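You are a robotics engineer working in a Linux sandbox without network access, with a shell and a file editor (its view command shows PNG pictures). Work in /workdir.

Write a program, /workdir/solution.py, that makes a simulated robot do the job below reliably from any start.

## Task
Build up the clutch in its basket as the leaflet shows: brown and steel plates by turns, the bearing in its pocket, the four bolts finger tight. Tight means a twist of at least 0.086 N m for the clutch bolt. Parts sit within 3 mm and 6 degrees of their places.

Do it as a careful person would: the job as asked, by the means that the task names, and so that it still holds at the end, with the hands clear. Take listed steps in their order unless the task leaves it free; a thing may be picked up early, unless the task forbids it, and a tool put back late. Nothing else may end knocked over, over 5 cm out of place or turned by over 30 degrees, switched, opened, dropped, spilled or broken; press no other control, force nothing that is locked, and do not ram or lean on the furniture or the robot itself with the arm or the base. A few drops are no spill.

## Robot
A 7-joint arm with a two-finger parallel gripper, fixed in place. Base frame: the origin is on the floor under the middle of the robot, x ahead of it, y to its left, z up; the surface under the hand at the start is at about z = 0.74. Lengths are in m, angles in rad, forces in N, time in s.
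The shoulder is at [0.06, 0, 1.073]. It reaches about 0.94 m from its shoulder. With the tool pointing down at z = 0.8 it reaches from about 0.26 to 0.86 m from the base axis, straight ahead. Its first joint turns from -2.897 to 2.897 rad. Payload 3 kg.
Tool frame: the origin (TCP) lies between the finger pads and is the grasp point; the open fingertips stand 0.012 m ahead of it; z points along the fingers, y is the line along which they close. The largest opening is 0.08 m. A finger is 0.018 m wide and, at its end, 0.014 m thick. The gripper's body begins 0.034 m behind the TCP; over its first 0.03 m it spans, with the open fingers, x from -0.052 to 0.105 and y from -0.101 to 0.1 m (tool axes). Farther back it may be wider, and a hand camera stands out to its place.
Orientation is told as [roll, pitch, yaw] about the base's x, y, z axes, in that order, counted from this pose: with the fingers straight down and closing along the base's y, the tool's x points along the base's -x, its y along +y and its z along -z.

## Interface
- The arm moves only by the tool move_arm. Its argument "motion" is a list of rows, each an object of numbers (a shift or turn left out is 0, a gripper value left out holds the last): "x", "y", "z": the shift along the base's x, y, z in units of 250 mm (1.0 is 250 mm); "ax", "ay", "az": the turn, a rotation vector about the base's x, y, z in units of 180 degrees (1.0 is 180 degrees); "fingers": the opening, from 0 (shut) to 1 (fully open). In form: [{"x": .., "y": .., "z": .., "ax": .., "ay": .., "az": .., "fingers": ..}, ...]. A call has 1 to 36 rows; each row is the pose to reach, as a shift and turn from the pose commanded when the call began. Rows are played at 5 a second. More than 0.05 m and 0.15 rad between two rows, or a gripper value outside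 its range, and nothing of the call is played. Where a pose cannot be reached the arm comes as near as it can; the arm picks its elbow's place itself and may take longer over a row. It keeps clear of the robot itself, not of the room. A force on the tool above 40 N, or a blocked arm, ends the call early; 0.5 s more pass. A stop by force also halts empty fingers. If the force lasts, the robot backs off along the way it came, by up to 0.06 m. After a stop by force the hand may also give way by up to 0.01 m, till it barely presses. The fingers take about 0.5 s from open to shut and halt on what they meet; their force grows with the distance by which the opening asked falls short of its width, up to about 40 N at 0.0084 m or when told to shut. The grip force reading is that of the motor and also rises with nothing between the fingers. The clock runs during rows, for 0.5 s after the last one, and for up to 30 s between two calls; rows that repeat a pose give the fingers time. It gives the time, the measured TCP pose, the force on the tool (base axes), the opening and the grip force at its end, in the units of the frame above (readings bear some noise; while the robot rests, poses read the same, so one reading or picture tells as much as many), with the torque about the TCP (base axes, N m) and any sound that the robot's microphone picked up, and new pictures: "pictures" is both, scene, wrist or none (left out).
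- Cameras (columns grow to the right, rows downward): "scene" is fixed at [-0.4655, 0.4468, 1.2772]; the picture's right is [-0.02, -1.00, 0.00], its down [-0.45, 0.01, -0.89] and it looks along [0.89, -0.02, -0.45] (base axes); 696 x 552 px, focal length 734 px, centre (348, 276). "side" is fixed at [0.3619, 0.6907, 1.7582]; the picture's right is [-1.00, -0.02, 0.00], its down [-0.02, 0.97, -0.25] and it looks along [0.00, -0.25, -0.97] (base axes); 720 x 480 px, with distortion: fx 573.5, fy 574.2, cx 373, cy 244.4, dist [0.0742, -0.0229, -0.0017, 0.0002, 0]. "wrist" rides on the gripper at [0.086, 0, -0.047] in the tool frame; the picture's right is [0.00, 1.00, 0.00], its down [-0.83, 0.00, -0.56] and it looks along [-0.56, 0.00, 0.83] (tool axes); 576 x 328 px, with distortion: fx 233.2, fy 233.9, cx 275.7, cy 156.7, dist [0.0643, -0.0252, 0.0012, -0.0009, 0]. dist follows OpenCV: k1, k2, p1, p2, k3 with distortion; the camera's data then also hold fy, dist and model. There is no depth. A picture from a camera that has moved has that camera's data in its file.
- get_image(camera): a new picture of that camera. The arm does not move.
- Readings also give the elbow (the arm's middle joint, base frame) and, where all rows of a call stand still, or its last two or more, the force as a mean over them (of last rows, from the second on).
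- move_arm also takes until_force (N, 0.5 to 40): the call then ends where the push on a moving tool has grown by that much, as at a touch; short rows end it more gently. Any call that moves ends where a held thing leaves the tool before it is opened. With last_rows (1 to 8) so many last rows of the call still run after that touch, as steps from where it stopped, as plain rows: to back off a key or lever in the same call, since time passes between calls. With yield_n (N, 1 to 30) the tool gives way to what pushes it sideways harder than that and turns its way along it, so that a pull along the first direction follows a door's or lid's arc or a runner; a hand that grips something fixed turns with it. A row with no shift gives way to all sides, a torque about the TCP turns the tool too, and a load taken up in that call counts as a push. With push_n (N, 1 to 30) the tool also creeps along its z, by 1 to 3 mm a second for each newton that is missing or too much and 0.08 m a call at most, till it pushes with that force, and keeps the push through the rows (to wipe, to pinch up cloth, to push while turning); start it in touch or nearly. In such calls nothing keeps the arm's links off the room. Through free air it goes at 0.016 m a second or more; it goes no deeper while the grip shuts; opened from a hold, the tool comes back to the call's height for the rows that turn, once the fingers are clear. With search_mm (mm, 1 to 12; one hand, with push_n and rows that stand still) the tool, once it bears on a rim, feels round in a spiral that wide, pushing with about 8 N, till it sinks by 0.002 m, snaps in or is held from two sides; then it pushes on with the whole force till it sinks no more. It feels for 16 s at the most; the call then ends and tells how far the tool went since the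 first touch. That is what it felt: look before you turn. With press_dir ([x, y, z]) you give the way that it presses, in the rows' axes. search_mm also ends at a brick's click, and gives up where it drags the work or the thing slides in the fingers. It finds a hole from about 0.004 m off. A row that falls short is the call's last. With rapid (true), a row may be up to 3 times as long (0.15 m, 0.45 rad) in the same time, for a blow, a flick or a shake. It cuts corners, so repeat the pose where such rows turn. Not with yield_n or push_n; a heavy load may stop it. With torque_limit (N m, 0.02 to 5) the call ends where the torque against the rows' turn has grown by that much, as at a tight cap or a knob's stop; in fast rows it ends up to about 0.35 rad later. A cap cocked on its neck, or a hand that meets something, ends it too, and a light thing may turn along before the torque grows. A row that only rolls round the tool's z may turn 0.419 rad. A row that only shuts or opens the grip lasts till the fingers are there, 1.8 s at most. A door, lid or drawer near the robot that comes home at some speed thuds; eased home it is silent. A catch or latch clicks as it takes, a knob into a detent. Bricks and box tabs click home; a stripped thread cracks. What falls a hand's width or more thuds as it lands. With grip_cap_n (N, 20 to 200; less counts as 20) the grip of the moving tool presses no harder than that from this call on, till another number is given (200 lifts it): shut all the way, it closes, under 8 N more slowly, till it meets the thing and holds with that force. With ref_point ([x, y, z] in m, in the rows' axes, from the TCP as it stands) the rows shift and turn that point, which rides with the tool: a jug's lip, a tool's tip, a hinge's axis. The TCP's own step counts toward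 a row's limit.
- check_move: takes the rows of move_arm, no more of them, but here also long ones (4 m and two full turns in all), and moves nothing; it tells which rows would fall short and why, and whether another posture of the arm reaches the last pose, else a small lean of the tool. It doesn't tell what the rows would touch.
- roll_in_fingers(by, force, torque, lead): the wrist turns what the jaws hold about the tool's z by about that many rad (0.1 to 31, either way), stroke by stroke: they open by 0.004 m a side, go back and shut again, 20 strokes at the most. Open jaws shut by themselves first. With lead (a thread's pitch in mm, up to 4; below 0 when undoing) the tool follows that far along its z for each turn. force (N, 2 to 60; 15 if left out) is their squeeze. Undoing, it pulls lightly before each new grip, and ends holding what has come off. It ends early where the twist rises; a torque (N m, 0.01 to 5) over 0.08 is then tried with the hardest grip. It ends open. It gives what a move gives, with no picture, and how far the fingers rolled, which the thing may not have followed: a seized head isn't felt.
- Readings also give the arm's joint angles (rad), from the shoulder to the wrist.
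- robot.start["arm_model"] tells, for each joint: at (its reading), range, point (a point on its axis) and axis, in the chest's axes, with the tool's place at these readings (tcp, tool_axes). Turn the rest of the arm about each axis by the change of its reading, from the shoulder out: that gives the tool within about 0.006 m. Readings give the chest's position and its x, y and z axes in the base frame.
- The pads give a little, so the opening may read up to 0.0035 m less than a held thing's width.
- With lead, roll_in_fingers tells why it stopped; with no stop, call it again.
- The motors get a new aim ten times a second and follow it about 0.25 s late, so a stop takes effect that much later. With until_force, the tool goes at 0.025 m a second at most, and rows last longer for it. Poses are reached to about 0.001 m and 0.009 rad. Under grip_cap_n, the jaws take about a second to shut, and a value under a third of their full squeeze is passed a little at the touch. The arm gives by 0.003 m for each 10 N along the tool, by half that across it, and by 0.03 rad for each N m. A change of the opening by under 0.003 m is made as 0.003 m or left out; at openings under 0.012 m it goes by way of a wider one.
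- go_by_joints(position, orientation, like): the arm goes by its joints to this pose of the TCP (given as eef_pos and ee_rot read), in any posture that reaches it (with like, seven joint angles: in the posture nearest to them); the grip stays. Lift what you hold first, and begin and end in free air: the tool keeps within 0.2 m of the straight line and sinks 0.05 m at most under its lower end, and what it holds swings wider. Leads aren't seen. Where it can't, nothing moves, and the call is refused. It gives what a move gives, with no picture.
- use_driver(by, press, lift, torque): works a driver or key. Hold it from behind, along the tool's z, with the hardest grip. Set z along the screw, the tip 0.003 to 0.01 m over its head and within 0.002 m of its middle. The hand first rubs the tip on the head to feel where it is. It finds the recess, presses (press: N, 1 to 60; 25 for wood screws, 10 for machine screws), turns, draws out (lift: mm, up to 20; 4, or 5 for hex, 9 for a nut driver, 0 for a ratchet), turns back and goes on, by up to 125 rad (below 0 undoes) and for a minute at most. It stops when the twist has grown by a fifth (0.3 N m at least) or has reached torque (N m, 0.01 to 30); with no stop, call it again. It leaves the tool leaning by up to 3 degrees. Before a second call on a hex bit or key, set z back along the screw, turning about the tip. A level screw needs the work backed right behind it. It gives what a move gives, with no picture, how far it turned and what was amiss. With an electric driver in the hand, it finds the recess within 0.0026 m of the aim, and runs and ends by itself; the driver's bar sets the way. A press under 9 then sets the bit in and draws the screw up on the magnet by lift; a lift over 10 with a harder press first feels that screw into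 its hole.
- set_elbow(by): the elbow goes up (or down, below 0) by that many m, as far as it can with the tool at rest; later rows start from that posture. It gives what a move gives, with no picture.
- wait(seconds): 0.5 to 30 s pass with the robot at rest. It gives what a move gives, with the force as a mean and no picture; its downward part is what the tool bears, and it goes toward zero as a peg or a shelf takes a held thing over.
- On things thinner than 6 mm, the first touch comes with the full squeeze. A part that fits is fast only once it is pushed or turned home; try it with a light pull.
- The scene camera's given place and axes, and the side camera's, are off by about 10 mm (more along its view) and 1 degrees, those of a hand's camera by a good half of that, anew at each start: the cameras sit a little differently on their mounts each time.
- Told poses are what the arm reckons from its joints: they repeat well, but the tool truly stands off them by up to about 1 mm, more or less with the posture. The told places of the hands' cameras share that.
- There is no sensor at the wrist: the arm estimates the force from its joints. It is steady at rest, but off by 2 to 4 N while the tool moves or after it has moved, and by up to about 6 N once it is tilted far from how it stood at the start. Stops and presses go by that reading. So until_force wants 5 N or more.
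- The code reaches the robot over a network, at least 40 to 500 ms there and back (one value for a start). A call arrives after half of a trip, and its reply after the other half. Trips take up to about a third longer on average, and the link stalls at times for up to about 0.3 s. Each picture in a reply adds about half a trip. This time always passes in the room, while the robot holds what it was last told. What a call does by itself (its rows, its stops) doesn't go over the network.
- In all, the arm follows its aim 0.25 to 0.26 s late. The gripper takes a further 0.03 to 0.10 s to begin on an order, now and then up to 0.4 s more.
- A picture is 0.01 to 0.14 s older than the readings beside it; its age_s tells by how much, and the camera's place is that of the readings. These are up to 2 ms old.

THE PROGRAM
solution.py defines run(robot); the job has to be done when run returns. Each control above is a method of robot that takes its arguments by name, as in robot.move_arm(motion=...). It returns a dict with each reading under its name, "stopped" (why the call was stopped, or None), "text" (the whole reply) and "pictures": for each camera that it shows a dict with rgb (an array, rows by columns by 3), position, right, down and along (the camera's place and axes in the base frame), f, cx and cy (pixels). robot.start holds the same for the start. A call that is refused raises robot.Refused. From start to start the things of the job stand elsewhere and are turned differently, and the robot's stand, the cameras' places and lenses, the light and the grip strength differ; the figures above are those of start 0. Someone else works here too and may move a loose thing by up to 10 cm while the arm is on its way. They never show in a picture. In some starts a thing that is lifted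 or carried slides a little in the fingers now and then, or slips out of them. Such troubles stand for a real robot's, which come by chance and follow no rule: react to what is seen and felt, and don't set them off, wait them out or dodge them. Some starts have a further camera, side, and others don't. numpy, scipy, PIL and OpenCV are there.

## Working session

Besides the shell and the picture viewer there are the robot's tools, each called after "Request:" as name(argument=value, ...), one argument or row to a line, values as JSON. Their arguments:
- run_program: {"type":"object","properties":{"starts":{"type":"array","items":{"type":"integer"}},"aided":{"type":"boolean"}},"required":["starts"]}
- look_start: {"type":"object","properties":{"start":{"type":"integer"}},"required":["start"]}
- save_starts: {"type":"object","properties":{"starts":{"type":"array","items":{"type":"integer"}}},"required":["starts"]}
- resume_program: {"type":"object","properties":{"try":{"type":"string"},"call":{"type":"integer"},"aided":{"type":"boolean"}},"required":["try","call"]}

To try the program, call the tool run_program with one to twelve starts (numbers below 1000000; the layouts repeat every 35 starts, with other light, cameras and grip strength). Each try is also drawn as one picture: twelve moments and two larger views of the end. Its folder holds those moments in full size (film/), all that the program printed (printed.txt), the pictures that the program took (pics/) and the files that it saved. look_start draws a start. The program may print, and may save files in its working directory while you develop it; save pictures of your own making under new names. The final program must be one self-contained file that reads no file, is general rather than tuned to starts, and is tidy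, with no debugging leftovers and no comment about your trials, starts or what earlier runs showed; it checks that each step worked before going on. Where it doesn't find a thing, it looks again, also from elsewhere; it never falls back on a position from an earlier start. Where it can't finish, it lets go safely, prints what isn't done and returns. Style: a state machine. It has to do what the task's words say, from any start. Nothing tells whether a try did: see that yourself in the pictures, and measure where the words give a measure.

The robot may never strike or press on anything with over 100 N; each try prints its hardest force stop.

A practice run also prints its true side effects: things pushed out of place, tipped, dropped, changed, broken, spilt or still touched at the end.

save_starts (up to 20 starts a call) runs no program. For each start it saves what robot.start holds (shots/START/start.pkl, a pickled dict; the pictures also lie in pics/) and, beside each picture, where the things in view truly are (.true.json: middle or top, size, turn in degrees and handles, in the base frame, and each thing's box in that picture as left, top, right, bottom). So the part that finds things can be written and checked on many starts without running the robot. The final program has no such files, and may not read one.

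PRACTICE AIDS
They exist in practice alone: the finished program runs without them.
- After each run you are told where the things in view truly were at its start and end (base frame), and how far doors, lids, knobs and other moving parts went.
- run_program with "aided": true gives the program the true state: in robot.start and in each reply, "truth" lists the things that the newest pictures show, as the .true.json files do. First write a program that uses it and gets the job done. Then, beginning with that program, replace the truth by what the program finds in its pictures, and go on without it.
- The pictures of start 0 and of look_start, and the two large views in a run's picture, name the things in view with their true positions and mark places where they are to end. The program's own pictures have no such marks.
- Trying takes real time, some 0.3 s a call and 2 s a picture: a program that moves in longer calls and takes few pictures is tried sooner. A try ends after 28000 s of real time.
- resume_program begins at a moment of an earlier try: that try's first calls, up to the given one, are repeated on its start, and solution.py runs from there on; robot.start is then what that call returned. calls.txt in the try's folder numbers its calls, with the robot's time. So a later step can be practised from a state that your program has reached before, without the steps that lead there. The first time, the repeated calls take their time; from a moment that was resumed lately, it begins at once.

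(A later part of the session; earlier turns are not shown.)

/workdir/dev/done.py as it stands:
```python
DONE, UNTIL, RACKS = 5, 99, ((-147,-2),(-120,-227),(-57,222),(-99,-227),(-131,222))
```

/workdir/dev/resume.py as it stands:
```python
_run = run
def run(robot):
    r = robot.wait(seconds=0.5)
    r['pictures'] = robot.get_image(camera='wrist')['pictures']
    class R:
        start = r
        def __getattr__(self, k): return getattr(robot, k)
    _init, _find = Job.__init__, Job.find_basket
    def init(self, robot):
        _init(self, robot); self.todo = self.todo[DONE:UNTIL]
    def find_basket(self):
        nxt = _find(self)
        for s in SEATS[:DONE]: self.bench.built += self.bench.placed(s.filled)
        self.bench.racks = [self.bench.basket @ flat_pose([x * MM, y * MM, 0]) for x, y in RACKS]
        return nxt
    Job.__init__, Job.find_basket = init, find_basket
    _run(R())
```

```bash
cd /workdir/dev; cat src/h_find.py
```

```text
# ----------------------------------------------------------- finding parts

RAIL_TOP, RAIL_INNER, RAIL_OUTER, RACK_FLOOR = 10 * MM, 23 * MM, 29 * MM, 3.5 * MM


def spot(bench, views, kind, around=None):
    """The places at which the views show the colour of a kind, the likeliest first."""
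    centre, half = (bench.basket.p, BENCH_HALF) if around is None else (around, kind.radius + 0.04)
    scores = []
    for height in (7 * MM, 21 * MM) if kind is BOLT else (10 * MM,):
        plan = Plan(Pose([*centre[:2], bench.height + height], bench.basket.R), half, half, 1.5 * MM)
        radii = length(plan.grid(kind.radius + 0.012, kind.radius + 0.012))
        beyond = np.maximum(kind.inner - radii, radii - kind.radius)
        face, border = beyond <= 0, (beyond > 2 * MM) & (beyond < 10 * MM)
        total, weight = 0, 1e-3
        for view in views:
            colours, seen = view.colours_at(plan.points)
            seen &= apart(plan.points, bench.basket.p) > 0.058
            likeness, ground = kind.colour(colours), np.maximum(colours.green(), colours.wood())
            trust = plan.means(1, seen, face) ** 4 * unit(view.camera.p - plan.points)[..., 2] ** 6
            total += trust * (plan.means(likeness, seen, face) - plan.means(likeness, seen, border)) \
                * plan.means(0.3 + 0.7 * ground, seen, border)
            weight += trust
        scores.append(total / weight * bench.holds(plan.points))
    score = np.max(scores, axis=0)
    peaks = score == ndimage.maximum_filter(score, int(1.2 * kind.radius / plan.cell) + 5)
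    peaks &= (score > 0.12) & (apart(plan.points, bench.basket.p) > 0.063)
    return list(plan.points[peaks][np.argsort(-score[peaks])])


def on_its_side(place, towards, rise=0.0):
    """A slender part whose top points `towards` a heading and whose foot rises by an angle."""
    return Pose(place, turn(Z * towards) @ turn(Y * (np.pi / 2 + rise)))


def postures(kind, ground):
    """The poses in which a part may rest around a point of the bench, and their doubt."""
    headings = np.arange(12) * 30 * DEG
    if kind is BOLT:
        on_head, on_tip = ([on_its_side(ground + Z * 7.4 * MM - level(h) * 4.5 * MM, h, rise * DEG)
                            for h in headings] for rise in (11, -14))
        return [(on_head, spread(3, 0.1, 0.3, 15)),
                ([Pose(ground + Z * BOLT_RACK_TOP)], spread(3, 0.5, 1, 1)),
                ([Pose(ground + Z * BOLT_TOP, kind.turned_over.R)], spread(3, 0.7, 1, 1)),
                ([pose.shifted(Z * 1.5 * MM) for pose in on_tip], spread(3, 1.5, 3, 15)),
                ([pose.shifted(Z * 4 * MM) for pose in on_head], spread(3, 3, 10, 15))]
    if kind is SPRING:
        lying = [on_its_side(ground + Z * kind.radius, h) for h in headings[:6]]
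        return [(lying, spread(3, 0.5, 1, 15)),
                ([Pose(ground + Z * kind.foot)], spread(3, 0.3, 0.3, 1))]
    yaws = np.arange(0, 2 * np.pi / kind.symmetry, 15 * DEG) if kind.symmetry else [0]
    flat = [flat_pose(ground + Z * (kind.foot + height), yaw)
            for yaw in yaws for height in (0, RAIL_TOP)]
    tilt = np.arctan(RAIL_TOP / (1.4 * kind.radius))
    tilted = [Pose(ground + Z * (kind.foot + 0.7 * RAIL_TOP), turn(level(h) * tilt) @ turn(Z * yaw))
              for yaw in yaws for h in headings[::2]]
    groups = [(flat, spread(3, 0.7, 0.4, 8)), (tilted, spread(3, 3, 5, 8))]
    if kind is LIFTER:
        groups += [([pose @ kind.turned_over for pose in poses], doubt) for poses, doubt in groups]
    if kind is BEARING:
        on_edge = [on_its_side(ground + Z * kind.radius + level(h) * 5 * MM, h) for h in headings[:6]]
        groups.append((on_edge, spread(4, 0.7, 1, 15)))
    return groups


def tell_faces(views, fit, covers):
    """The lifter's fit, or that with its faces changed if the pocket's rim speaks for it."""
    def evidence(fit):
        rim = fit_shape(views, POCKET, fit.pose, spread(0.2, 0.2, 0.3, 0.3), (1.5,), covers)
        print(f"   pocket {rim.quality:.2f} n {rim.count} q {fit.quality:.2f} tilt {fit.pose.tilt / DEG:.0f}")  #DEV
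        return (rim.quality - 0.2) * rim.count

    other = fit_shape(views, LIFTER.shape, fit.pose @ LIFTER.turned_over, spread(1, 1, 2, 2),
                      (2, 1.5), covers)
    return max((fit, other), key=evidence)


def measure(bench, views, kind, place):
    """The fit of the part that the views show near a place; None if there is none."""
    places = sorted(spot(bench, views, kind, place), key=lambda p: apart(p, place) > 0.02)
    if not places:
        return None
    options, best = dict(covers=bench.covers, colour=kind.body_colour), None
    for guesses, doubt in postures(kind, np.r_[places[0][:2], bench.height]):
        rough = best_fit(views, kind.shape, guesses, doubt, (7, 4, 2.5), **options)
        fit = fit_shape(views, kind.shape, rough.pose, doubt, (3, 2, 1.5), **options)
        if best is None or fit.quality > best.quality + 0.04:
            best = fit
    if kind is LIFTER and best.quality > kind.quality:
        best = tell_faces(views, best, bench.covers)
    print(f"   measure {kind.name} q {best.quality:.2f} at {bench.basket.inverse()(best.pose.p) * 1e3} tilt {best.pose.tilt / DEG:.1f}")  #DEV
    behind = best.pose.p + bench.basket.R[:, 0] * min(kind.radius / 2, 7 * MM)
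    return best if best.quality > kind.quality and bench.holds(best.pose.p) & bench.holds(behind) else None


def sight(bench, kind, count):
    """The poses of up to `count` parts that the overview shows, the easiest first."""
    fits = []
    for place in spot(bench, bench.overview, kind)[:7]:
        showing = [view for view in bench.overview if view.shows(view.project(place[None]))[0]]
        showing.sort(key=lambda view: length(view.camera.p - place))
        fit = measure(bench, showing[:2], kind, place) if showing else None
        if fit is not None and all(apart(fit.pose.p, other.pose.p) > kind.radius for other in fits):
            fits.append(fit)
    best = sorted(fits, key=lambda fit: -fit.quality)[:count]
    return sorted((fit.pose for fit in best), 
                  key=lambda pose: apart(pose.p, SHOULDER) + 0.15 * (pose.tilt > 3 * DEG))


def all_turns(kind):
    """Turns of a part, some 25 degrees apart, that look unlike each other."""
    one_sided = kind in (LIFTER, BOLT)
    yaws = np.arange(0, 360 / kind.symmetry, 22.5) * DEG if kind.symmetry else [0]
    for tilt in np.arange(0, 181 if one_sided else 91, 22.5) * DEG:
        count = max(round(14 * np.sin(tilt)), 1)
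        for k, yaw in itertools.product(range(count), yaws):
            yield turn(level(2 * np.pi * k / count) * tilt) @ turn(Z * yaw)


def stray_guesses(bench, views, kind):
    """Poses on and around the basket in which a part's edges would part its colour from others.

    The views are thrown into one grid of the room, where they agree on true surfaces.
    """
    cell = 1.25 * MM if kind.radius < 20 * MM else 2.3 * MM
    plan = Plan(bench.basket, 0.11, 0.11, cell)
    layers = [plan.points + Z * height for height in np.arange(0, 0.105, cell)]
    free = np.dstack([bench.distance(layer, bench.built) > -kind.radius / 3 for layer in layers])
    likeness = np.zeros(free.shape, np.float32)
    for view, (k, layer) in itertools.product(views, enumerate(layers)):
        colours, seen = view.colours_at(layer)
        likeness[..., k] += kind.colour(colours) * seen
    size = [fft.next_fast_len(count + 8, real=True) for count in free.shape]
    spectrum, found = fft.rfftn(likeness, size), []
    for R in all_turns(kind):
        stencil = np.zeros(size, np.float32)
        for side in (1, -1):
            probes = (kind.shape.points - side * cell * kind.shape.sides) @ R.T
            np.add.at(stencil, tuple(np.round(-probes / cell).astype(int).T), side)
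        score = fft.irfftn(spectrum * fft.rfftn(stencil), size)[tuple(map(slice, free.shape))] * free
        i, j, k = np.unravel_index(score.argmax(), score.shape)
        found.append((score.max(), Pose(layers[k][i, j], bench.basket.R @ R)))
    return [pose for _, pose in sorted(found, key=lambda guess: -guess[0])[:40]]


def find_stray(bench, views, kind):
    """The fit of a part that has fallen on or against the basket; None if there is none."""
    def best_fits(guesses):
        fits = [fit_shape(views, kind.shape, guess, spread(4, 4, 10, 10), (7, 5, 3, 2, 1.5),
                          bench.built, kind.body_colour) for guess in guesses]
        fits = [fit for fit in fits if fit.count > 0.8 * len(kind.shape.points)
                and np.mean(bench.distance(fit.pose(kind.shape.points), bench.built) < -MM) < 0.3]
        return sorted(fits, key=lambda fit: -fit.quality)[:3]

    poses = [fit.pose for fit in best_fits(stray_guesses(bench, views, kind))]
    if kind is LIFTER:
        poses += [pose @ kind.turned_over for pose in poses]
    steps = np.vstack([np.zeros(6), np.eye(6), -np.eye(6)]) * spread(4, 4, 12, 12)
    for fit in best_fits(pose.nudged(step) for pose in poses for step in steps)[:1]:
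        print(f"   stray {kind.name} q {fit.quality:.2f} n {fit.count} at {bench.basket.inverse()(fit.pose.p) * 1e3} tilt {fit.pose.tilt / DEG:.1f}")  #DEV
        if fit.quality > 0.95 * kind.quality:
            return tell_faces(views, fit, bench.built) if kind is LIFTER else fit
    return None


def measure_hold(view, kind, hold):
    """The fit of a held part in tool axes; it may have slid or turned between the pads."""
    doubt = np.array([1.5 * MM, 0.7 * MM, 1.5 * MM, 1 * DEG, 2.5 * DEG, 1.5 * DEG])
    slid = [hold.nudged(np.array([x * MM, 0, z * MM, 0, pitch * DEG, 0]))
            for x, z, pitch in itertools.product((-5, 0, 5), (-2, 2, 6), (-10, 0, 10))]
    same, other = (best_fit([view], kind.shape, guesses, doubt, colour=kind.body_colour)
                   for guesses in ([hold], slid))
    print(f"   hold same {same.quality:.2f} n {same.count} other {other.quality:.2f} n {other.count} {other.pose.step_from(hold) * 1e3}")  #DEV
    return other if same.quality < 0.95 * kind.quality and other.quality > same.quality + 0.15 else same


def height_over_seat(bench, views, seat):
    """How far above its seat the views show a part; None if they do not show it there."""
    kind, seated = seat.kind, bench.basket @ flat_pose(seat.place)
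    guesses = [seated.shifted(Z * z * MM) for z in np.arange(-5, 16)]
    fit = best_fit(views, kind.shape, guesses, spread(0.5, 0.5, 0.3, 0.5), (2, 1.5),
                   bench.covers[3:] if kind.ring else (), Colours.red if kind is SPRING else None)
    print(f"   seated q {fit.quality:.2f} n {fit.count} off {fit.pose.step_from(seated) * 1e3}")  #DEV
    if kind.ring and face_likeness(bench, views, kind, seated) < 0.45:
        return None
    least = kind.quality * (0.75 if kind.ring or kind is PRESSURE else 1)    # the wall shades these
    return fit.pose.p[2] - seated.p[2] if fit.quality > least else None


def face_likeness(bench, views, kind, pose):
    """How far the face of a plate in the basket has the colour of its kind."""
    face, likeness = pose(arc(39.5 * MM, count=48)[:, 0]), []
    for view in views:
        colours, seen = view.colours_at(face)
        for solid in bench.covers[3:]:
            seen &= ~solid.hides(face, view.camera.p)
        likeness += list((colours.wood() if kind is BROWN else 1 - colours.wood())[seen])
    print(f"   face {np.mean(likeness or [0]):.2f} n {len(likeness)}")  #DEV
    return np.mean(likeness or [0])


def find_rack(bench, views, part):
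    """The pose of the rack under a plate, with x along its rails; None if it lies on none."""
    plan = Plan(flat_pose([*part.p[:2], bench.height + RAIL_TOP]), 0.12, 0.12, 1.5 * MM)
    points, evidence = part.inverse()(plan.points), 0
    for view in views:
        ray = part.inverse()(view.camera.p) - points
        behind_plate = np.abs(length(points - ray * points[..., 2:] / ray[..., 2:]) - 0.0395) < 0.0075
        colours, seen = view.colours_at(plan.points)
        bare = np.maximum(colours.green(), colours.black()) * (1 - colours.wood())
        evidence += (colours.wood() - colours.brown() - 2 * bare) * (seen & ~behind_plate) / len(views)
    patch, best = plan.grid(0.06, 0.06), (0.1, None)
    for yaw in np.arange(0, 180, 3) * DEG:
        along, across, _ = np.moveaxis(np.abs(patch @ turn(Z * yaw)), -1, 0)
        inside = ramp(along, 0.046, 0.044) * ramp(across - RAIL_OUTER, MM, -MM)
        score = plan.means(evidence, np.ones_like(evidence), inside)
        score *= (length(plan.local) < 0.075) & (np.abs(plan.local @ level(yaw + np.pi / 2)) < 0.06)
        if score.max() > best[0]:
            best = score.max(), flat_pose(plan.points.reshape(-1, 3)[score.argmax()] - Z * RAIL_TOP, yaw)
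    if best[1] is not None: print(f"   rack {best[0]:.2f} at {bench.basket.inverse()(best[1].p) * 1e3} yaw {wrap(best[1].yaw - bench.basket.yaw, np.pi) / DEG:.0f}")  #DEV
    return best[1]


def known_rack(bench, part):
    """The rack into which a small part has fallen; None if it is in none."""
    within = [0.07, RAIL_INNER, 2 * RAIL_TOP]
    return next((rack for rack in bench.racks if all(np.abs(rack.inverse()(part.p)) < within)), None)


def rack_solids(rack):
    """The rails and the floor of a rack, if there is one."""
    spans = [(-RAIL_OUTER, -RAIL_INNER, RAIL_TOP), (RAIL_INNER, RAIL_OUTER, RAIL_TOP),
             (-RAIL_OUTER, RAIL_OUTER, RACK_FLOOR)]
    return [block((-1, a, -1), (1, b, top)).placed(rack) for a, b, top in spans if rack]
```

```bash
cd /workdir/dev; cat src/i_grasp.py
```

```text
# ---------------------------------------------------------------- planning

LEANS = np.array([0, 10, -10, 20, -20, 30, 38, 45, 52]) * DEG
TURNS = np.arange(-180, 180, 15) * DEG
MOST_LEAN = 80 * DEG       # of a hand just above the bench
MOST_TILT = 81 * DEG       # from which a part still tips face up
UPSIDE_DOWN = 150 * DEG
PRESS = 3 * MM             # takes tips that are planned 2 mm over a support down onto it
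DETOUR = 3.0               # the cost of putting a part down and taking it anew


@dataclass
class Grasp:
    hold: Pose         # the part's pose in tool axes
    room: float        # the opening on the way in
    width: float       # the opening at which the fingers meet the part
    cost: float
    final: bool        # whether it is exact enough to set the part in
    press: float = 0   # how much further the tips go, to rest on what the part lies on

    @property
    def shut(self):
        """The opening to ask for in order to hold the part."""
        return 50 * MM if self.room < self.width else 0


def pinch(point, yaw, lean, depth):
    """The hand whose pads meet at a point, with their lowest corner `depth` under it."""
    slant, side, R = max(abs(lean), 1e-3), 1 if lean >= 0 else -1, hand_turn(yaw, lean)
    near = -depth * np.tan(slant)
    far = min(depth / np.tan(slant), FINGER_WIDTH / np.cos(slant) + near)
    corner = point - depth * Z + side * level(yaw) * (near + far) / 2
    return Pose(corner - R @ [-side * FINGER_WIDTH / 2, 0, FINGERTIP], R)


def upright_grasps(kind):
    """Grasps from above, on a part that stands or lies flat."""
    turns = 8 if kind is LIFTER else 16 if kind.ring else 24
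    depths = [(0, 0, 0), (1.5, 0.7, 0), (3, 2.7, 0)]         # rise, cost, press
    if kind.ring:                  # the fingers' backs slip off the thin plates unless they go deep
        depths[2:] = [(4.5, 3.5, PRESS)] if kind is BROWN else []
    for k, lean, (rise, risk, press) in itertools.product(range(turns), LEANS, depths):
        if press and lean:
            continue
        yaw, aligned = 2 * np.pi * k / turns, k * kind.symmetry % turns == 0
        room, width, final = kind.room, kind.width, True
        if kind.ring:
            final = aligned and lean == 0
            width = width if final else 42 * MM
        elif kind is LIFTER:       # between its arms, or else over their ends
            room, width, final = (room, width, abs(lean) < 15 * DEG) if aligned else (0.078, 0.068, True)
        shifts = (0,) if lean < 35 * DEG else (0, 5, 10, 15) if kind.ring else (0, 3)
        if kind is BEARING and lean == 0:
            shifts = 0, 4, -4, 8, -8, 11, -11
        for shift in shifts:
            point = Z * (kind.tips + (rise + 4) * MM) + level(yaw) * shift * MM
            cost = 2 * abs(lean) + risk + 0.3 * abs(shift) + 0.5 * (not aligned)
            yield Grasp(pinch(point, yaw, lean, 4 * MM).inverse(), room, width, cost,
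                        final and (kind.ring or abs(shift) < 5), press)


def band_grasps(kind):
    """Grasps across the band of a ring, which only serve to move it."""
    x, y, _ = kind.shape.points.T
    band = x[(x > 0) & (np.abs(y) < FINGER_WIDTH / 2)]
    ways = [(lean, kind.tips, 0.6 + 2 * abs(lean), 0) for lean in LEANS]     # lean, tips, cost, press
    ways.append((0, 2 * MM - kind.foot, 3, PRESS))
    for k, side, (lean, tips, cost, press) in itertools.product(range(8), (1, -1), ways):
        point = level(k * 45 * DEG) * (band.min() + band.max()) / 2 + Z * (tips + 4 * MM)
        hand = pinch(point, (k * 45 + side * 90) * DEG, lean, 4 * MM)
        yield Grasp(hand.inverse(), np.ptp(band) + 8 * MM, np.ptp(band), cost, False, press)


def lying_grasps(kind, part, floor):
    """Grasps on a slender part that lies on its side: to stand it up, or only to move it."""
    towards, points = heading(part.axis), part(kind.shape.points)
    ground = max(floor, points[:, 2].min() - MM)
    thick = part(Z * (5 * MM if kind is BOLT else 0))
    upside_down = part.tilt > UPSIDE_DOWN
    for rise in (0, 2.5):
        depth = thick[2] - ground - (1.5 + rise) * MM
        for lean in () if upside_down else (-12 * DEG, -20 * DEG):
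            tool = pinch(part(Z * 7.5 * MM), towards + np.pi, lean, depth)
            yield Grasp(tool.inverse() @ part, kind.room, kind.width, abs(lean) + 0.4 * rise, True)
        leans = [-20 * DEG] if upside_down else LEANS[:7]
        for k, lean, shift in itertools.product(range(24), leans, (0, 4, -4, 7, -7)):
            yaw = towards + k * 15 * DEG
            closing = level(yaw + np.pi / 2)
            extent = (points - thick) @ closing
            point = thick + closing * (extent.max() + extent.min()) / 2 + level(yaw) * shift * MM
            cost = abs(lean) + 0.4 * rise + 0.025 * shift ** 2 + abs(np.sin(k * 30 * DEG)) \
                + 0.5 * abs(np.sin(k * 15 * DEG))
            yield Grasp(pinch(point, yaw, lean, depth).inverse() @ part, np.ptp(extent) + 6 * MM,
                        np.ptp(extent), cost, False)


def righting_lean(hold):
    """The lean of the hand at which the part that it holds is level and face up."""
    return wrap(np.arctan2(hold.axis[0], -hold.axis[2]) - 150 * DEG) + 150 * DEG


def righting_grasps(kind, part):
    """Grasps on a flat part that is on edge or face down, with which it can be tipped face up.

    It must not come to stand above the fingers, on which it would stay hooked.
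    """
    if kind is LIFTER:        # where, across what, how wide: an arm, two arms, or the arms' ends
        ways = [(reach * MM * level(angle), level(angle + np.pi / 2), width * MM)
                for reach, first, width in ((22, 45, 18.5), (17.6, 0, 54), (0, 45, 68))
                for angle in (first + 90 * np.arange(4)) * DEG]
    else:
        ways = [(ORIGIN, unit(np.cross(Z @ part.R, Z)), kind.width)]
    for (point, across, width), side, lean, depth in itertools.product(
            ways, (1, -1), np.array([-25, -20, -10, 0, 20]) * DEG, (1.8, 4, 8)):
        across = side * part.R @ across
        hand = pinch(ORIGIN, heading(across) - np.pi / 2, lean, depth * MM)
        hand = Pose(part(point - Z * kind.foot / 2), swing(hand.R[:, 1], across)) @ hand
        hold = hand.inverse() @ part
        short = max(righting_lean(hold) - MOST_LEAN, 0)
        if hold.p[0] < 12 * MM or short > MOST_TILT:
            cost = 2 * short + lean + 1 / depth + 3 * abs(across[2]) + DETOUR * (short > MOST_TILT)
            yield Grasp(hold, width + 10 * MM, width, cost + 30 * (hold.p[0] + 0.022), False)


def obstruction(bench, tool, opening, views, rack=None):
    """The cost of what may be in the way of the hand; infinite where something surely is."""
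    body, fingers = tool(HAND_BODY), tool(finger_points(opening))
    if min(body[:, 2].min() - 0.01, fingers[:, 2].min() - 0.6 * MM) < bench.height \
            or bench.distance(body).min() < 4 * MM \
            or bench.distance(fingers, bench.built).min() < 1.2 * MM:
        return np.inf
    body, fingers = (points[points[:, 2] < bench.height + CLUTTER] for points in (body, fingers))
    doubt = np.sum(1 - bench.emptiness(body[None])) * 3 if len(body) else 0
    if len(fingers):
        unseen = 1 - bench.emptiness(fingers[None], views)[0]
        if rack is not None:
            gap = np.min([np.ones(len(fingers))] + [s.distance(fingers) for s in rack], axis=0)
            unseen *= np.clip(1 - gap / (1.5 * MM), 0, 3)
        doubt += np.sum(unseen)
    return 8 * doubt / (doubt + 4) + doubt / 20


def twist_cost(tool):
    """Prefers the middle of the last joint's range, and a level hand that comes from the right."""
    twist, lean = twist_of(tool), angle_between(tool.axis, -Z)
    if lean < 65 * DEG:
        return 0.1 * abs(twist - 45 * DEG) + 0.5 * (not within_reach(tool, 8 * MM))
    return abs(twist + 80 * DEG) if twist < -45 * DEG or lean < 82 * DEG else np.inf


def plan_release(bench, seats, hold, opening, margin):
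    """The cheapest way to set a held part in: cost, seat, and its pose when it is let go."""
    choices, points = [], np.vstack([HAND_BODY, finger_points(opening)])
    for rank, seat in enumerate(seats):
        turns = seat.kind.symmetry or 24
        for k in range(turns):
            part = bench.basket @ flat_pose(seat.place, 2 * np.pi * k / turns)
            tool = part @ hold.inverse()
            threaded = seat.kind is BOLT and seat is not BORE
            if within_reach(tool) and not (threaded and angle_between(tool.axis, -Z) > 5 * DEG):
                choices.append((twist_cost(tool) + 0.5 * rank, seat, part, tool))
    best = np.inf, None, None
    for cost, seat, part, tool in sorted(choices, key=lambda choice: choice[0]):
        if cost >= best[0]:
            break
        solids = bench.placed(seat.obstacles)
        for lift in np.arange(0, seat.guided - seat.place[2] - margin, MM):
            placed = tool(points) + Z * lift
            gap = min(bench.distance(placed, solids).min(), placed[:, 2].min() - bench.height - 0.022)
            if gap > margin:
                beside = min(solid.distance(placed).min() for solid in solids[-len(POSTS):])
                total = cost + 0.03 * lift / MM + 0.2 * max(3 - beside / MM, 0)
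                if total < best[0]:
                    best = total, seat, part.shifted(Z * lift)
                break
    return best


def plan_grasp(bench, views, kind, part, rack, seats, avoid):
    """The cheapest grasp on a part that is unlike those to avoid; None if there is none."""
    if kind.slender and part.tilt > 45 * DEG:
        grasps = list(lying_grasps(kind, part, bench.height))
    else:
        grasps = list(upright_grasps(kind)) if part.tilt < 75 * DEG else []
        if kind in (LIFTER, BEARING) and part.tilt > 35 * DEG:
            grasps += righting_grasps(kind, part)
        if kind.ring:
            grasps += band_grasps(kind)
    choices = []
    for grasp in grasps:
        tool = part @ grasp.hold.inverse()
        if within_reach(tool):
            tried = sum(length(tool.step_from(other) / spread(10, 10, 15, 15)) < 1 for other in avoid)
            cost = grasp.cost + twist_cost(tool) + 1.5 * tried + DETOUR * (not grasp.final)
            choices.append((cost, grasp, tool))
    solids = rack_solids(rack) if kind.ring or rack else None
    least, best = np.inf, None
    for cost, grasp, tool in sorted(choices, key=lambda choice: choice[0]):
        if cost >= least:
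            break
        openings = (grasp.room, grasp.width) if kind.ring else (grasp.room,)
        if kind is not PRESSURE:
            cost += max(obstruction(bench, tool, opening, views, solids) for opening in openings)
        elif obstruction(bench, tool, grasp.room, views) == np.inf:
            continue
        if grasp.final and cost < least:
            fitting = plan_release(bench, seats, grasp.hold, max(openings), MM)[0]
            grasp.final = fitting < np.inf
            cost += fitting if grasp.final else DETOUR
        if cost < least:
            least, best = cost, grasp
    if best is not None:  #DEV
        tool = part @ best.hold.inverse()  #DEV
        print(f"   grasp cost {least:.2f} own {best.cost:.2f} final {best.final} twist {twist_of(tool) / DEG:.0f} lean {angle_between(tool.axis, -Z) / DEG:.0f} r {apart(tool.p, SHOULDER) * 1e3:.0f} yaw {wrap(heading(-tool.R[:, 0]) - bench.basket.yaw) / DEG:.0f} room {best.room * 1e3:.0f} obstruction {obstruction(bench, tool, best.room, views, solids):.2f} tips {(tool(finger_points(best.room))[:, 2].min() - bench.height) * 1e3:.1f}")  #DEV
    return best


def free_places(bench, radius):
    """Points of the bench with nothing around them, in easy reach; the best first."""
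    plan = Plan(bench.basket, 0.2, 0.2, 3 * MM)
    layers = [bench.emptiness(plan.points + Z * height * MM) for height in (2, 7, 12, 20)]
    bare = ndimage.median_filter(np.min(layers, axis=0), 3) > 0.5
    room = ndimage.distance_transform_edt(np.pad(bare, 1))[1:-1, 1:-1] * plan.cell - radius
    score = np.minimum(room, 0.03) - np.maximum(apart(plan.points, SHOULDER) - 0.68, 0) \
        + 0.2 * np.minimum(length(plan.local), 0.14)
    peaks = (score == ndimage.maximum_filter(score, 9)) & (room > 0)
    return plan.points[peaks][np.argsort(-score[peaks])][:14]


def rest_postures(kind, part, hold):
    """How a held part may be left: demerit, turn, height over the bench, and the room it needs.

    What the hand cannot bring level is stood so that it tips face up.
    """
    def hanging(lean):
        hand = Pose(ORIGIN, hand_turn(0, lean))
        pose = hand @ hold
        lowest = min(pose(kind.shape.points)[:, 2].min(), hand(HAND_BODY)[:, 2].min() - CLUTTER - 3 * MM)
        return 10 * pose.tilt, pose.R, pose.p[2] - lowest, 0.02

    lean = righting_lean(hold)
    if kind is BOLT and part.tilt > UPSIDE_DOWN:      # off its head, to fall on its side
        yield hanging(lean - 125 * DEG)
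    elif kind.slender and part.tilt > 45 * DEG:
        yield 0, part.R, part.p[2] - part(kind.shape.points)[:, 2].min(), 0.02
    elif kind in (LIFTER, BEARING) and lean > MOST_LEAN + MOST_TILT:
        yield 0, turn(Z * part.yaw) @ kind.turned_over.R, 0, kind.radius + 0.008
    elif kind in (LIFTER, BEARING) and lean > 56 * DEG:
        for most in MOST_LEAN - np.array([0, 5, 10]) * DEG:
            if lean - most <= MOST_TILT:
                yield hanging(min(lean - 45 * DEG, most))
    else:
        yield 0, turn(Z * part.yaw), kind.foot, kind.radius + 0.008


def places_on_bench(bench, kind, part, hold):
    """Poses in which a held part may be left on the bare bench, with their demerit."""
    for demerit, R, height, room in rest_postures(kind, part, hold):
        for (rank, place), angle in itertools.product(enumerate(free_places(bench, room)), TURNS):
            yield (demerit + 0.4 * rank,
                   Pose([*place[:2], bench.height + height], turn(Z * angle) @ R))


def places_on_racks(bench, kind, grasp, plates):
    """Poses in which a held plate lies squarely on a rack, clear of the other plates."""
    fingers = grasp.hold.inverse()(np.vstack([finger_points(grasp.room), finger_points(grasp.width)]))
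    fingers = fingers[fingers[:, 2] < max(fingers[:, 2].min() + MM, 0)]
    floor = box_points((-0.042, 0.042), (-0.015, 0.015), (2 * MM, 2 * MM), gap=0.03)
    for rack, along in itertools.product(bench.racks, np.arange(-0.09, 0.1, 0.015)):
        rest = rack @ Pose(X * along)
        if bench.emptiness(rest(floor)[None]).max() < 0.5 \
                and all(apart(rest.p, plate.p) > 0.11 for plate in plates):
            for angle in TURNS:
                pose = rest.shifted(Z * (RAIL_TOP + kind.foot)).spun(angle)
                if min(rail.distance(pose(fingers)).min() for rail in rack_solids(rack)) > -0.5 * MM:
                    yield 4 * abs(along) + 0.5 * abs(np.sin(4 * angle)), pose


def plan_put_down(bench, kind, part, grasp, plates):
    """A pose in which to put a part down so that it is easy to take; None if there is none.

    It should be near, and not across the basket.
    """
    least, best = np.inf, None
    for cost, pose in places_on_racks(bench, kind, grasp, plates) if kind.ring \
            else places_on_bench(bench, kind, part, grasp.hold):
        hands = [pose @ grasp.hold.inverse()]
        if kind.ring:
            hands.append(Pose(pose.p + level(bearing_of(pose.p)) * 0.02, hand_turn(bearing_of(pose.p))))
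        if kind.slender and pose.tilt > 45 * DEG:
            hands.append(pinch(pose.p, heading(pose.axis) + np.pi, -12 * DEG, 5 * MM))
            cost += 3 * twist_cost(hands[1])
        way = np.linspace(part.p, pose.p, 20)
        cost += twist_cost(hands[0]) + 5 * apart(part.p, pose.p)
        cost += 2 * (apart(way, bench.basket.p).min() < 0.06 + kind.radius / 2)
        if cost < least and all(within_reach(hand) and bench.has_room(hand(HAND_BODY))
                                for hand in hands):
            least, best = cost, pose
    return best
```

```bash
cd /workdir/dev; cat src/j_job.py
```

```text
# ----------------------------------------------------------------- the job

BENCH_HEIGHT = 0.74
HOVER = 92 * MM            # a part waits with its foot this high over the basket
SCREWING_TIPS = 86 * MM    # fingertips that turn a bolt just clear the bearing
BOLT_FREE = 19 * MM        # an opening that turns freely around a bolt's head
PITCH, THREAD = 1 * MM, 6 * MM
STROKE = np.pi
STROKE_START = np.mean(TWIST_RANGE) + STROKE / 2
LOW_STROKES = 6            # before these last ones, the bolt's flange stands over the bearing
PRISED = 1 * MM            # by this much a head that stands fast opens the jaws, past its flats
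MAX_SETBACKS = 12          # for one part


class Job:
    """The state machine.  Each state is a method that returns the next state, or None."""

    def __init__(self, robot):
        self.arm = Arm(robot)
        self.bench = self.pilot = None
        self.todo, self.loose = list(SEATS), []    # seats to fill, bolts to tighten
        self.sightings = {}                        # of parts on the bench, by kind
        self.part = self.views = self.grasp = self.seat = self.release = None
        self.proud = 0.0                           # how far a bolt has yet to go in
        self.astray = False                        # whether a part may have fallen on the basket
        self.setbacks, self.avoid = 0, []

    def run(self):
        state = self.find_basket
        while state is not None:
            print(f"{state.__name__} t {self.arm.reply['t']:.0f}")  #DEV
            try:
                state = state()
            except (Setback, self.arm.robot.Refused) as setback:
                print(f"Setback: {setback}")
                self.setbacks += 1
                state = self.recover if self.setbacks <= MAX_SETBACKS else self.give_up

    @property
    def kind(self):
        return self.todo[0].kind if self.todo else BOLT

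    @property
    def seats(self):
        """Where the next part may go."""
        if self.kind is SPRING:
            return sorted((s for s in self.todo if s.kind is SPRING), key=lambda s: -s.place[1])
        return [self.todo[0], BORE] if self.kind is BOLT else self.todo[:1]

    @property
    def holding(self):
        return len(self.pilot.load) > 0 and abs(self.arm.opening - self.grasp.shut) > 2 * MM

    @property
    def held(self):
        return self.arm.pose @ self.grasp.hold

    def height_of(self, pose):
        return pose.p[2] - self.bench.height

    # ---- finding

    def find_basket(self):
        for guess in spot_basket(self.arm, BENCH_HEIGHT):
            basket = measure_basket(self.arm, guess)
            if basket is not None:
                self.bench = Bench(basket)
                self.pilot = Pilot(self.arm, self.bench)
                return self.survey
        return self.give_up

    def survey(self):
        self.pilot.survey(self.setbacks > 1, [self.part.p] if self.part else [])
        self.sightings = {}
        return self.choose

    def sighted(self, kind):
        """The parts of a kind that lie on the bench, as far as the last survey tells."""
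        if kind not in self.sightings:
            self.sightings[kind] = sight(self.bench, kind, sum(s.kind is kind for s in self.todo))
        return self.sightings[kind]

    def choose(self):
        """Takes the easiest part of the kind that is next, and another one after a setback."""
        self.pilot.straighten()
        if not self.todo:
            return self.tighten
        parts = self.sighted(self.kind)
        if not parts:
            self.astray = True
            raise Setback(f"no {self.kind.name} is in sight")
        self.part, self.seat = parts.pop(self.setbacks % len(parts)), None
        return self.examine

    def examine(self):
        """Measures the part from close by."""
        self.views = [self.pilot.look(self.part.p, 0.15, steep=True)]
        for _ in range(2 if self.kind is BOLT else 1):
            self.views.append(self.pilot.look(self.part.p, others=self.views))
        fit = measure(self.bench, self.views, self.kind, self.part.p)
        if fit is None:
            raise Setback(f"the {self.kind.name} is not where it was")
        self.part = fit.pose
        return self.plan

    def search_basket(self):
        """Looks from all sides whether the part has fallen on or against the basket."""
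        self.astray, self.views = False, []
        for _ in range(5):
            self.views.append(self.pilot.look(self.bench.basket(Z * 0.04), 0.18, self.views))
        fit = find_stray(self.bench, self.views, self.kind)
        if fit is None:
            return self.survey
        self.part, self.seat = fit.pose, None
        for seat in self.seats:
            offset = self.bench.basket.inverse()(self.part.p) - seat.place
            if self.kind is BOLT and length(offset) < 9 * MM and self.part.tilt < 25 * DEG:
                self.seat = seat
                return self.centre_bolt if seat is BORE else self.verify
        return self.plan

    def plan(self):
        kind, poses = self.kind, [self.part]
        if len(self.avoid) > 2 * MAX_SETBACKS:
            return self.give_up
        if kind is BEARING and self.part.tilt > 60 * DEG:      # either face may come on top
            poses.append(self.part @ kind.turned_over)
        if kind.ring:
            rack = find_rack(self.bench, self.views, self.part)
            self.bench.racks += [] if rack is None else [rack]
        else:
            rack = known_rack(self.bench, self.part)
        for self.part in poses:
            self.grasp = plan_grasp(self.bench, self.views, kind, self.part, rack, self.seats, self.avoid)
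            if self.grasp is not None and (self.grasp.final or self.place_to_put()):
                return self.pick
        raise Setback(f"the {kind.name} cannot be reached")

    def place_to_put(self):
        plates = self.sighted(BROWN) + self.sighted(STEEL) if self.kind.ring else []
        return plan_put_down(self.bench, self.kind, self.part, self.grasp, plates)

    # ---- handling

    def pick(self):
        arm, kind, grasp = self.arm, self.kind, self.grasp
        tool = self.part @ grasp.hold.inverse()
        self.avoid.append(tool)
        fingers = tool(finger_points(grasp.room))
        lift = next((lift for lift in np.arange(12, 100) * MM
                     if self.bench.clearance(fingers + Z * lift).min() > 4.5 * MM), 0.1)
        self.pilot.approach(tool, lift, grasp.room)
        fit = fit_shape([self.pilot.snap()], kind.shape, self.part, spread(0.7, 0.3, 0.3, 0.7),
                        (4, 2.5, 1.5), self.bench.built, kind.body_colour)
        print(f"   hover q {fit.quality:.2f} n {fit.count} moved {fit.pose.step_from(self.part) * 1e3}")  #DEV
        if fit.quality < 0.25 * kind.quality:
            raise Setback(f"the {kind.name} is not under the hand")
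        if fit.quality > 0.6 * kind.quality:
            self.part = fit.pose
        arm.settle_at((self.part @ grasp.hold.inverse()).shifted(Z * lift))
        if self.pilot.lower(lift + grasp.press) > 4.5 * MM:
            raise Setback(f"the fingers do not get at the {kind.name}")
        self.close_on(self.part)
        return self.carry if grasp.final else self.put_down

    def close_on(self, part):
        """Grips a part, which the fingers centre between them, and lifts it."""
        arm, kind, grasp = self.arm, self.kind, self.grasp
        hold = arm.pose.inverse() @ part
        arm.set_fingers(grasp.shut)
        if abs(arm.opening - grasp.shut) < 2 * MM:
            raise Setback(f"the fingers missed the {kind.name}")
        if grasp.final and abs(arm.opening - grasp.width) > 4 * MM:
            raise Setback(f"the fingers did not get a proper hold of the {kind.name}")
        self.note_hold(Pose([hold.p[0], grasp.hold.p[1], hold.p[2]], hold.R))
        self.astray = True
        outward = (part.p - self.bench.basket.p) * [1, 1, 0]
        if kind.radius < 20 * MM and length(outward) < 0.045 and self.height_of(part) < POST_TOP:
            arm.move(arm.aim.shifted(unit(outward) * 8 * MM + Z * 3 * MM))     # from under the lifter
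        self.pilot.rise(0.025)
        self.require_hold()

    def note_hold(self, hold):
        self.grasp.hold = hold
        self.pilot.load = hold(np.r_[self.kind.shape.points[::5], [-Z * self.kind.foot]])

    def require_hold(self):
        if not self.holding:
            raise Setback(f"the {self.kind.name} has slipped out of the fingers")

    def let_go(self):
        arm, grasp = self.arm, self.grasp
        if grasp is not None and arm.asked == grasp.shut:
            arm.set_fingers(grasp.room - 2 * MM if grasp.shut else max(arm.opening + 7 * MM, 0.02))
        self.pilot.load = NO_POINTS
        self.pilot.withdraw()

    def put_down(self):
        """Moves the part to where it can be taken anew, in the way that it has to go in."""
        place, self.seat = self.place_to_put() or self.part, None
        self.pilot.approach(place @ self.grasp.hold.inverse(), 0.03)
        self.require_hold()
        self.pilot.lower(0.028 if self.kind.ring else 0.03)
        if self.kind is LIFTER and 20 * DEG < place.tilt < MOST_TILT:
            self.arm.set_fingers(OPEN)      # lets it tip over freely
        self.let_go()
        self.part = place
        return self.examine

    def setting_in(self):
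        """The hand that lets the part go in its seat, and how far above that it waits first."""
        drop = np.round(HOVER + self.kind.foot - self.height_of(self.release), 3)
        return self.release @ self.grasp.hold.inverse(), drop

    def carry(self, seats=None):
        opening = self.arm.opening + (0 if self.kind.ring else 7 * MM)
        for margin in (MM, 0):
            _, self.seat, self.release = plan_release(self.bench, seats or self.seats,
                                                      self.grasp.hold, opening, margin)
            if self.seat is not None:
                break
        if self.seat is None:
            raise Setback(f"the {self.kind.name} cannot be set in as it is held")
        print(f"   release at {self.bench.basket.inverse()(self.release.p) * 1e3}, twist {twist_of(self.release @ self.grasp.hold.inverse()) / DEG:.0f} lean {angle_between((self.release @ self.grasp.hold.inverse()).axis, -Z) / DEG:.0f} w {self.arm.opening * 1e3:.1f}")  #DEV
        self.pilot.approach(*self.setting_in())
        return self.check_hold

    def carry_to_bore(self):
        return self.carry([BORE])

    def check_hold(self):
        """Measures how the part sits in the fingers, in case it has slid."""
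        self.require_hold()
        kind, before = self.kind, self.grasp.hold
        if kind is BOLT:          # too dark against the fingers: its way in has to tell
            return self.set_in
        fit = measure_hold(self.arm.view(in_hand=True), kind, before)
        slide = length(fit.pose(-Z * kind.foot) - before(-Z * kind.foot))
        print(f"   in hand q {fit.quality:.2f} n {fit.count} moved {fit.pose.step_from(before) * 1e3} slide {slide * 1e3:.1f}")  #DEV
        if fit.quality < 0.6 * kind.quality:
            raise Setback(f"the {kind.name} sits askew in the fingers")
        if kind.radius > 20 * MM or slide > 1.3 * MM:
            self.note_hold(fit.pose)
            if slide > 3 * MM or angle_between(before.axis, fit.pose.axis) > 5 * DEG:
                self.setbacks += 1
                print(f"The {kind.name} has slid in the fingers.")
                return self.carry if self.setbacks <= MAX_SETBACKS else self.give_up
        return self.set_in

    def set_in(self):
        """Lowers the part till the basket guides it, feeling for the way if it catches."""
        arm = self.arm
        hand, drop = self.setting_in()
        arm.settle_at(hand.shifted(Z * drop))
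        print(f"   off by {arm.pose.step_from(hand.shifted(Z * drop)) * 1e3}")  #DEV
        self.pilot.lower(drop)
        print(f"   part at {self.bench.basket.inverse()(self.held.p) * 1e3}")  #DEV
        if self.holding and self.height_of(self.held) > self.seat.guided:
            arm.feel_for_hole()
            print(f"   searched, part at {self.bench.basket.inverse()(self.held.p) * 1e3}")  #DEV
        if self.holding and self.height_of(self.held) > self.seat.guided:
            raise Setback(f"the {self.kind.name} does not go in")
        self.let_go()
        if self.seat is BORE:
            return self.centre_bolt
        self.proud = THREAD
        return self.run_down if self.kind is BOLT else self.verify

    def verify(self):
        """Looks whether the part sits in its place, from another side if it does not seem so."""
        kind, seated, views = self.kind, self.bench.basket @ flat_pose(self.seat.place), []
        for _ in range(3):
            views.append(self.pilot.look(seated.p, 0.13, others=views))
            self.proud = height_over_seat(self.bench, views, self.seat)
            if self.proud is not None and abs(self.proud) < (1.6 if kind.ring else 2.5) * MM:
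                if kind is BOLT:
                    self.loose.append(self.seat)
                self.todo.remove(self.seat)
                self.bench.built += self.bench.placed(self.seat.filled)
                self.seat, self.setbacks, self.avoid, self.astray = None, 0, [], False
                return self.choose
        if kind is BOLT and self.proud is not None and self.setbacks < MAX_SETBACKS:
            self.setbacks += 2
            return self.run_down
        self.seat = None
        raise Setback(f"the {kind.name} does not sit in its place")

    # ---- bolts

    def reach_bolt(self, place, tips, twist, opening):
        """Brings the open fingers down around a bolt's head, with their tips to a height."""
        point = self.bench.basket([*place[:2], tips + FINGERTIP])
        hand = Pose(point, hand_turn(bearing_of(point) + twist))
        self.pilot.approach(hand, 0.014, opening)
        self.arm.settle_at(hand.shifted(Z * 0.014))
        if self.pilot.lower(0.014) > 2.5 * MM:
            raise Setback("the fingers do not get around the bolt")
        self.arm.settle_at(hand)

    def centre_bolt(self):
        """Centres the bolt that stands in the bearing by two crossed grips, and lifts it."""
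        arm = self.arm
        self.reach_bolt(BORE.place, BEARING_TOP + BOLT.tips, -45 * DEG, BOLT.room)
        arm.set_fingers(0)
        centre = [*arm.pose.p[:2], self.bench.height + BEARING_TOP]
        arm.roll(-90 * DEG, BOLT.room)
        self.part = flat_pose(centre, arm.pose.yaw)
        self.grasp = Grasp(Pose(), BOLT.room, BOLT.width, 0, True)
        self.close_on(self.part)
        return self.carry

    def run_down(self):
        """Screws the bolt in, stroke by stroke, to just short of its seat."""
        arm = self.arm
        strokes = round(self.proud / PITCH * 2 * np.pi / STROKE) - 1
        rise = 2 * MM * (strokes > LOW_STROKES)
        self.reach_bolt(self.seat.place, SCREWING_TIPS + rise, STROKE_START, BOLT_FREE)
        for left in range(strokes, 0, -1):
            if rise and left == LOW_STROKES:
                arm.move(arm.aim.shifted(-Z * rise))
            stopped = arm.roll(STROKE, 0)
            print(f"   stroke w {arm.opening * 1e3:.1f} F {arm.force} off {self.bench.basket.inverse()(arm.pose.p) * 1e3} q {arm.reply['joint angles']}")  #DEV
            if stopped or arm.opening < BOLT.width / 2 or arm.roll(-STROKE, BOLT_FREE):
                break
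        self.let_go()
        return self.verify

    def tighten(self):
        """Turns the next bolt on till it stands fast and its head prises the hardest grip open."""
        if not self.loose:
            return self.finish
        arm, step = self.arm, 10 * DEG
        tips = SCREWING_TIPS - 0.5 * MM * min(self.setbacks, 2)
        self.reach_bolt(self.loose[0].place, tips, STROKE_START, BOLT_FREE)
        for _ in range(4):
            arm.set_fingers(0)
            least = arm.opening
            for _ in range(round(STROKE / step)):
                if arm.move(arm.aim.spun(step)) or arm.opening < BOLT.width / 2:
                    raise Setback("the fingers lost the bolt's head")
                print(f"   tighten w {arm.opening * 1e3:.1f} torque {arm.reply['ft_torque'][2]}")  #DEV
                least = min(least, arm.opening)
                if arm.opening > least + PRISED:
                    self.let_go()
                    self.loose.pop(0)
                    self.setbacks = 0
                    return self.tighten
            arm.roll(-STROKE, BOLT_FREE)
        raise Setback("the bolt does not get tight")

    # ---- ends

    def recover(self):
        """Frees the hand after a setback, and goes on from what it then finds."""
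        if self.pilot is None:
            return self.find_basket
        self.arm.call("wait", seconds=1)
        if self.holding:
            self.pilot.withdraw()
            upright_bolt = self.kind is BOLT and self.part.tilt < 45 * DEG
            return self.carry_to_bore if upright_bolt and self.seat is not BORE else self.put_down
        self.let_go()
        self.pilot.straighten()
        if not self.todo:
            return self.tighten
        if self.seat not in (None, BORE):
            return self.verify
        return self.search_basket if self.astray else self.survey

    def finish(self):
        with contextlib.suppress(Setback):
            self.pilot.rise(0.1)
        print("The clutch is built up and its bolts are tight.")

    def give_up(self):
        if self.pilot is not None:
            with contextlib.suppress(Setback, self.arm.robot.Refused):
                if self.holding:
                    self.pilot.lower(self.height_of(self.held))
                self.let_go()
        missing = [f"{seat.kind.name} not fitted" for seat in self.todo]
        print("Not done:", "; ".join(missing + ["bolt not tightened"] * len(self.loose)))


def run(robot):
    Job(robot).run()
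```

```bash
cd /workdir/dev; cat > build.py <<'EOF'
import glob,sys
def source(extra=()):
    return ''.join(open(f).read() for f in sorted(glob.glob('/workdir/dev/src/*.py')))+''.join('\n\n'+open(f).read() for f in extra)
def final():
    return ''.join(l.rstrip()+'\n' for l in source().splitlines() if not l.rstrip().endswith('#DEV'))
if __name__=='__main__':
    text = final() if sys.argv[1:]==['final'] else source(sys.argv[1:])
    compile(text,'solution.py','exec')
    open('/workdir/solution.py','w').write(text)
EOF
python3 build.py final; awk 'length>100' ../solution.py | wc -l; awk 'length>105 {print FILENAME": "NR": "length}' ../solution.py; wc ../solution.py; python3 build.py log.py done.py resume.py; cat lg.sh; ls /workdir; ls /workdir/tries | tail -20; df -h /workdir | tail -1
```

```text
26
../solution.py: 733: 110
../solution.py: 1175: 107
../solution.py: 1744: 106
 1988 11806 93792 ../solution.py
#!/bin/bash
# lg.sh RUN : condensed log
r=$(ls -d /workdir/runs/$1* | awk '{print length, $0}' | sort -n | head -1 | cut -d' ' -f2)
grep -v -E '^   \[(t|view) ' $r/log.txt | grep -v -E '^(choose|examine|carry|check_hold|set_in|verify) t' | sed 's/  */ /g'
dev
pics
runs
shots
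solution.py
start0
v
/dev/vda        252G  5.1G   77G   7% /ls: cannot access '/workdir/tries': No such file or directory
```

Request:
resume_program(
  try="033_start23",
  call=159,
  aided=true,
)

```text
start 23: the program ran to its end; ended at 1433 s after 710 calls; force stops 0; side effects: none; picture: runs/037_start23/film.png
truly, at the start (base frame, m): friction plate middle [0.325, 0.298, 0.752], turned -52.0 degrees; steel plate middle [0.483, 0.149, 0.751], turned -42.0 degrees; friction plate middle [0.166, 0.468, 0.752], turned -46.0 degrees; steel plate middle [0.566, 0.235, 0.751], turned -48.0 degrees; friction plate middle [0.255, 0.559, 0.752], turned -45.0 degrees; steel plate middle [0.686, 0.371, 0.748], turned -26.0 degrees; friction plate middle [0.398, 0.615, 0.748], turned -48.0 degrees; pressure plate middle [0.557, 0.5, 0.749], turned -44.0 degrees; clutch spring middle [0.464, 0.55, 0.752], turned -101.0 degrees; clutch spring middle [0.446, 0.226, 0.752], turned 44.0 degrees; clutch spring middle [0.332, 0.498, 0.752], turned -175.0 degrees; clutch spring middle [0.434, 0.528, 0.752], turned 53.0 degrees; lifter plate middle [0.207, 0.352, 0.749], turned -40.0 degrees; release bearing middle [0.373, 0.19, 0.745], turned -132.0 degrees; clutch bolt middle [0.417, 0.265, 0.748], turned 108.0 degrees; clutch bolt middle [0.449, 0.346, 0.749], turned -36.0 degrees
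truly, at the end (base frame, m): friction plate middle [0.421, 0.411, 0.767], turned 45.0 degrees; friction plate middle [0.421, 0.412, 0.772], turned -45.0 degrees; steel plate middle [0.421, 0.411, 0.775], turned -45.0 degrees; friction plate middle [0.421, 0.412, 0.777], turned -45.0 degrees; friction plate middle [0.421, 0.411, 0.782], turned -45.0 degrees; pressure plate middle [0.42, 0.411, 0.793], turned 45.0 degrees; clutch spring middle [0.446, 0.41, 0.801], turned -120.0 degrees; clutch spring middle [0.395, 0.411, 0.801], turned 59.0 degrees; clutch spring middle [0.421, 0.435, 0.801], turned 170.0 degrees; clutch spring middle [0.42, 0.385, 0.801], turned 98.0 degrees; lifter plate middle [0.42, 0.411, 0.816], turned 45.0 degrees; release bearing middle [0.42, 0.411, 0.82], turned -113.0 degrees; clutch bolt middle [0.421, 0.386, 0.818], turned -47.0 degrees; clutch bolt middle [0.396, 0.411, 0.818], turned -56.0 degrees; clutch bolt middle [0.421, 0.436, 0.818], turned -84.0 degrees; clutch bolt middle [0.446, 0.411, 0.818], turned -122.0 degrees
The clutch is built up and its bolts are tight. (t 1433)
```

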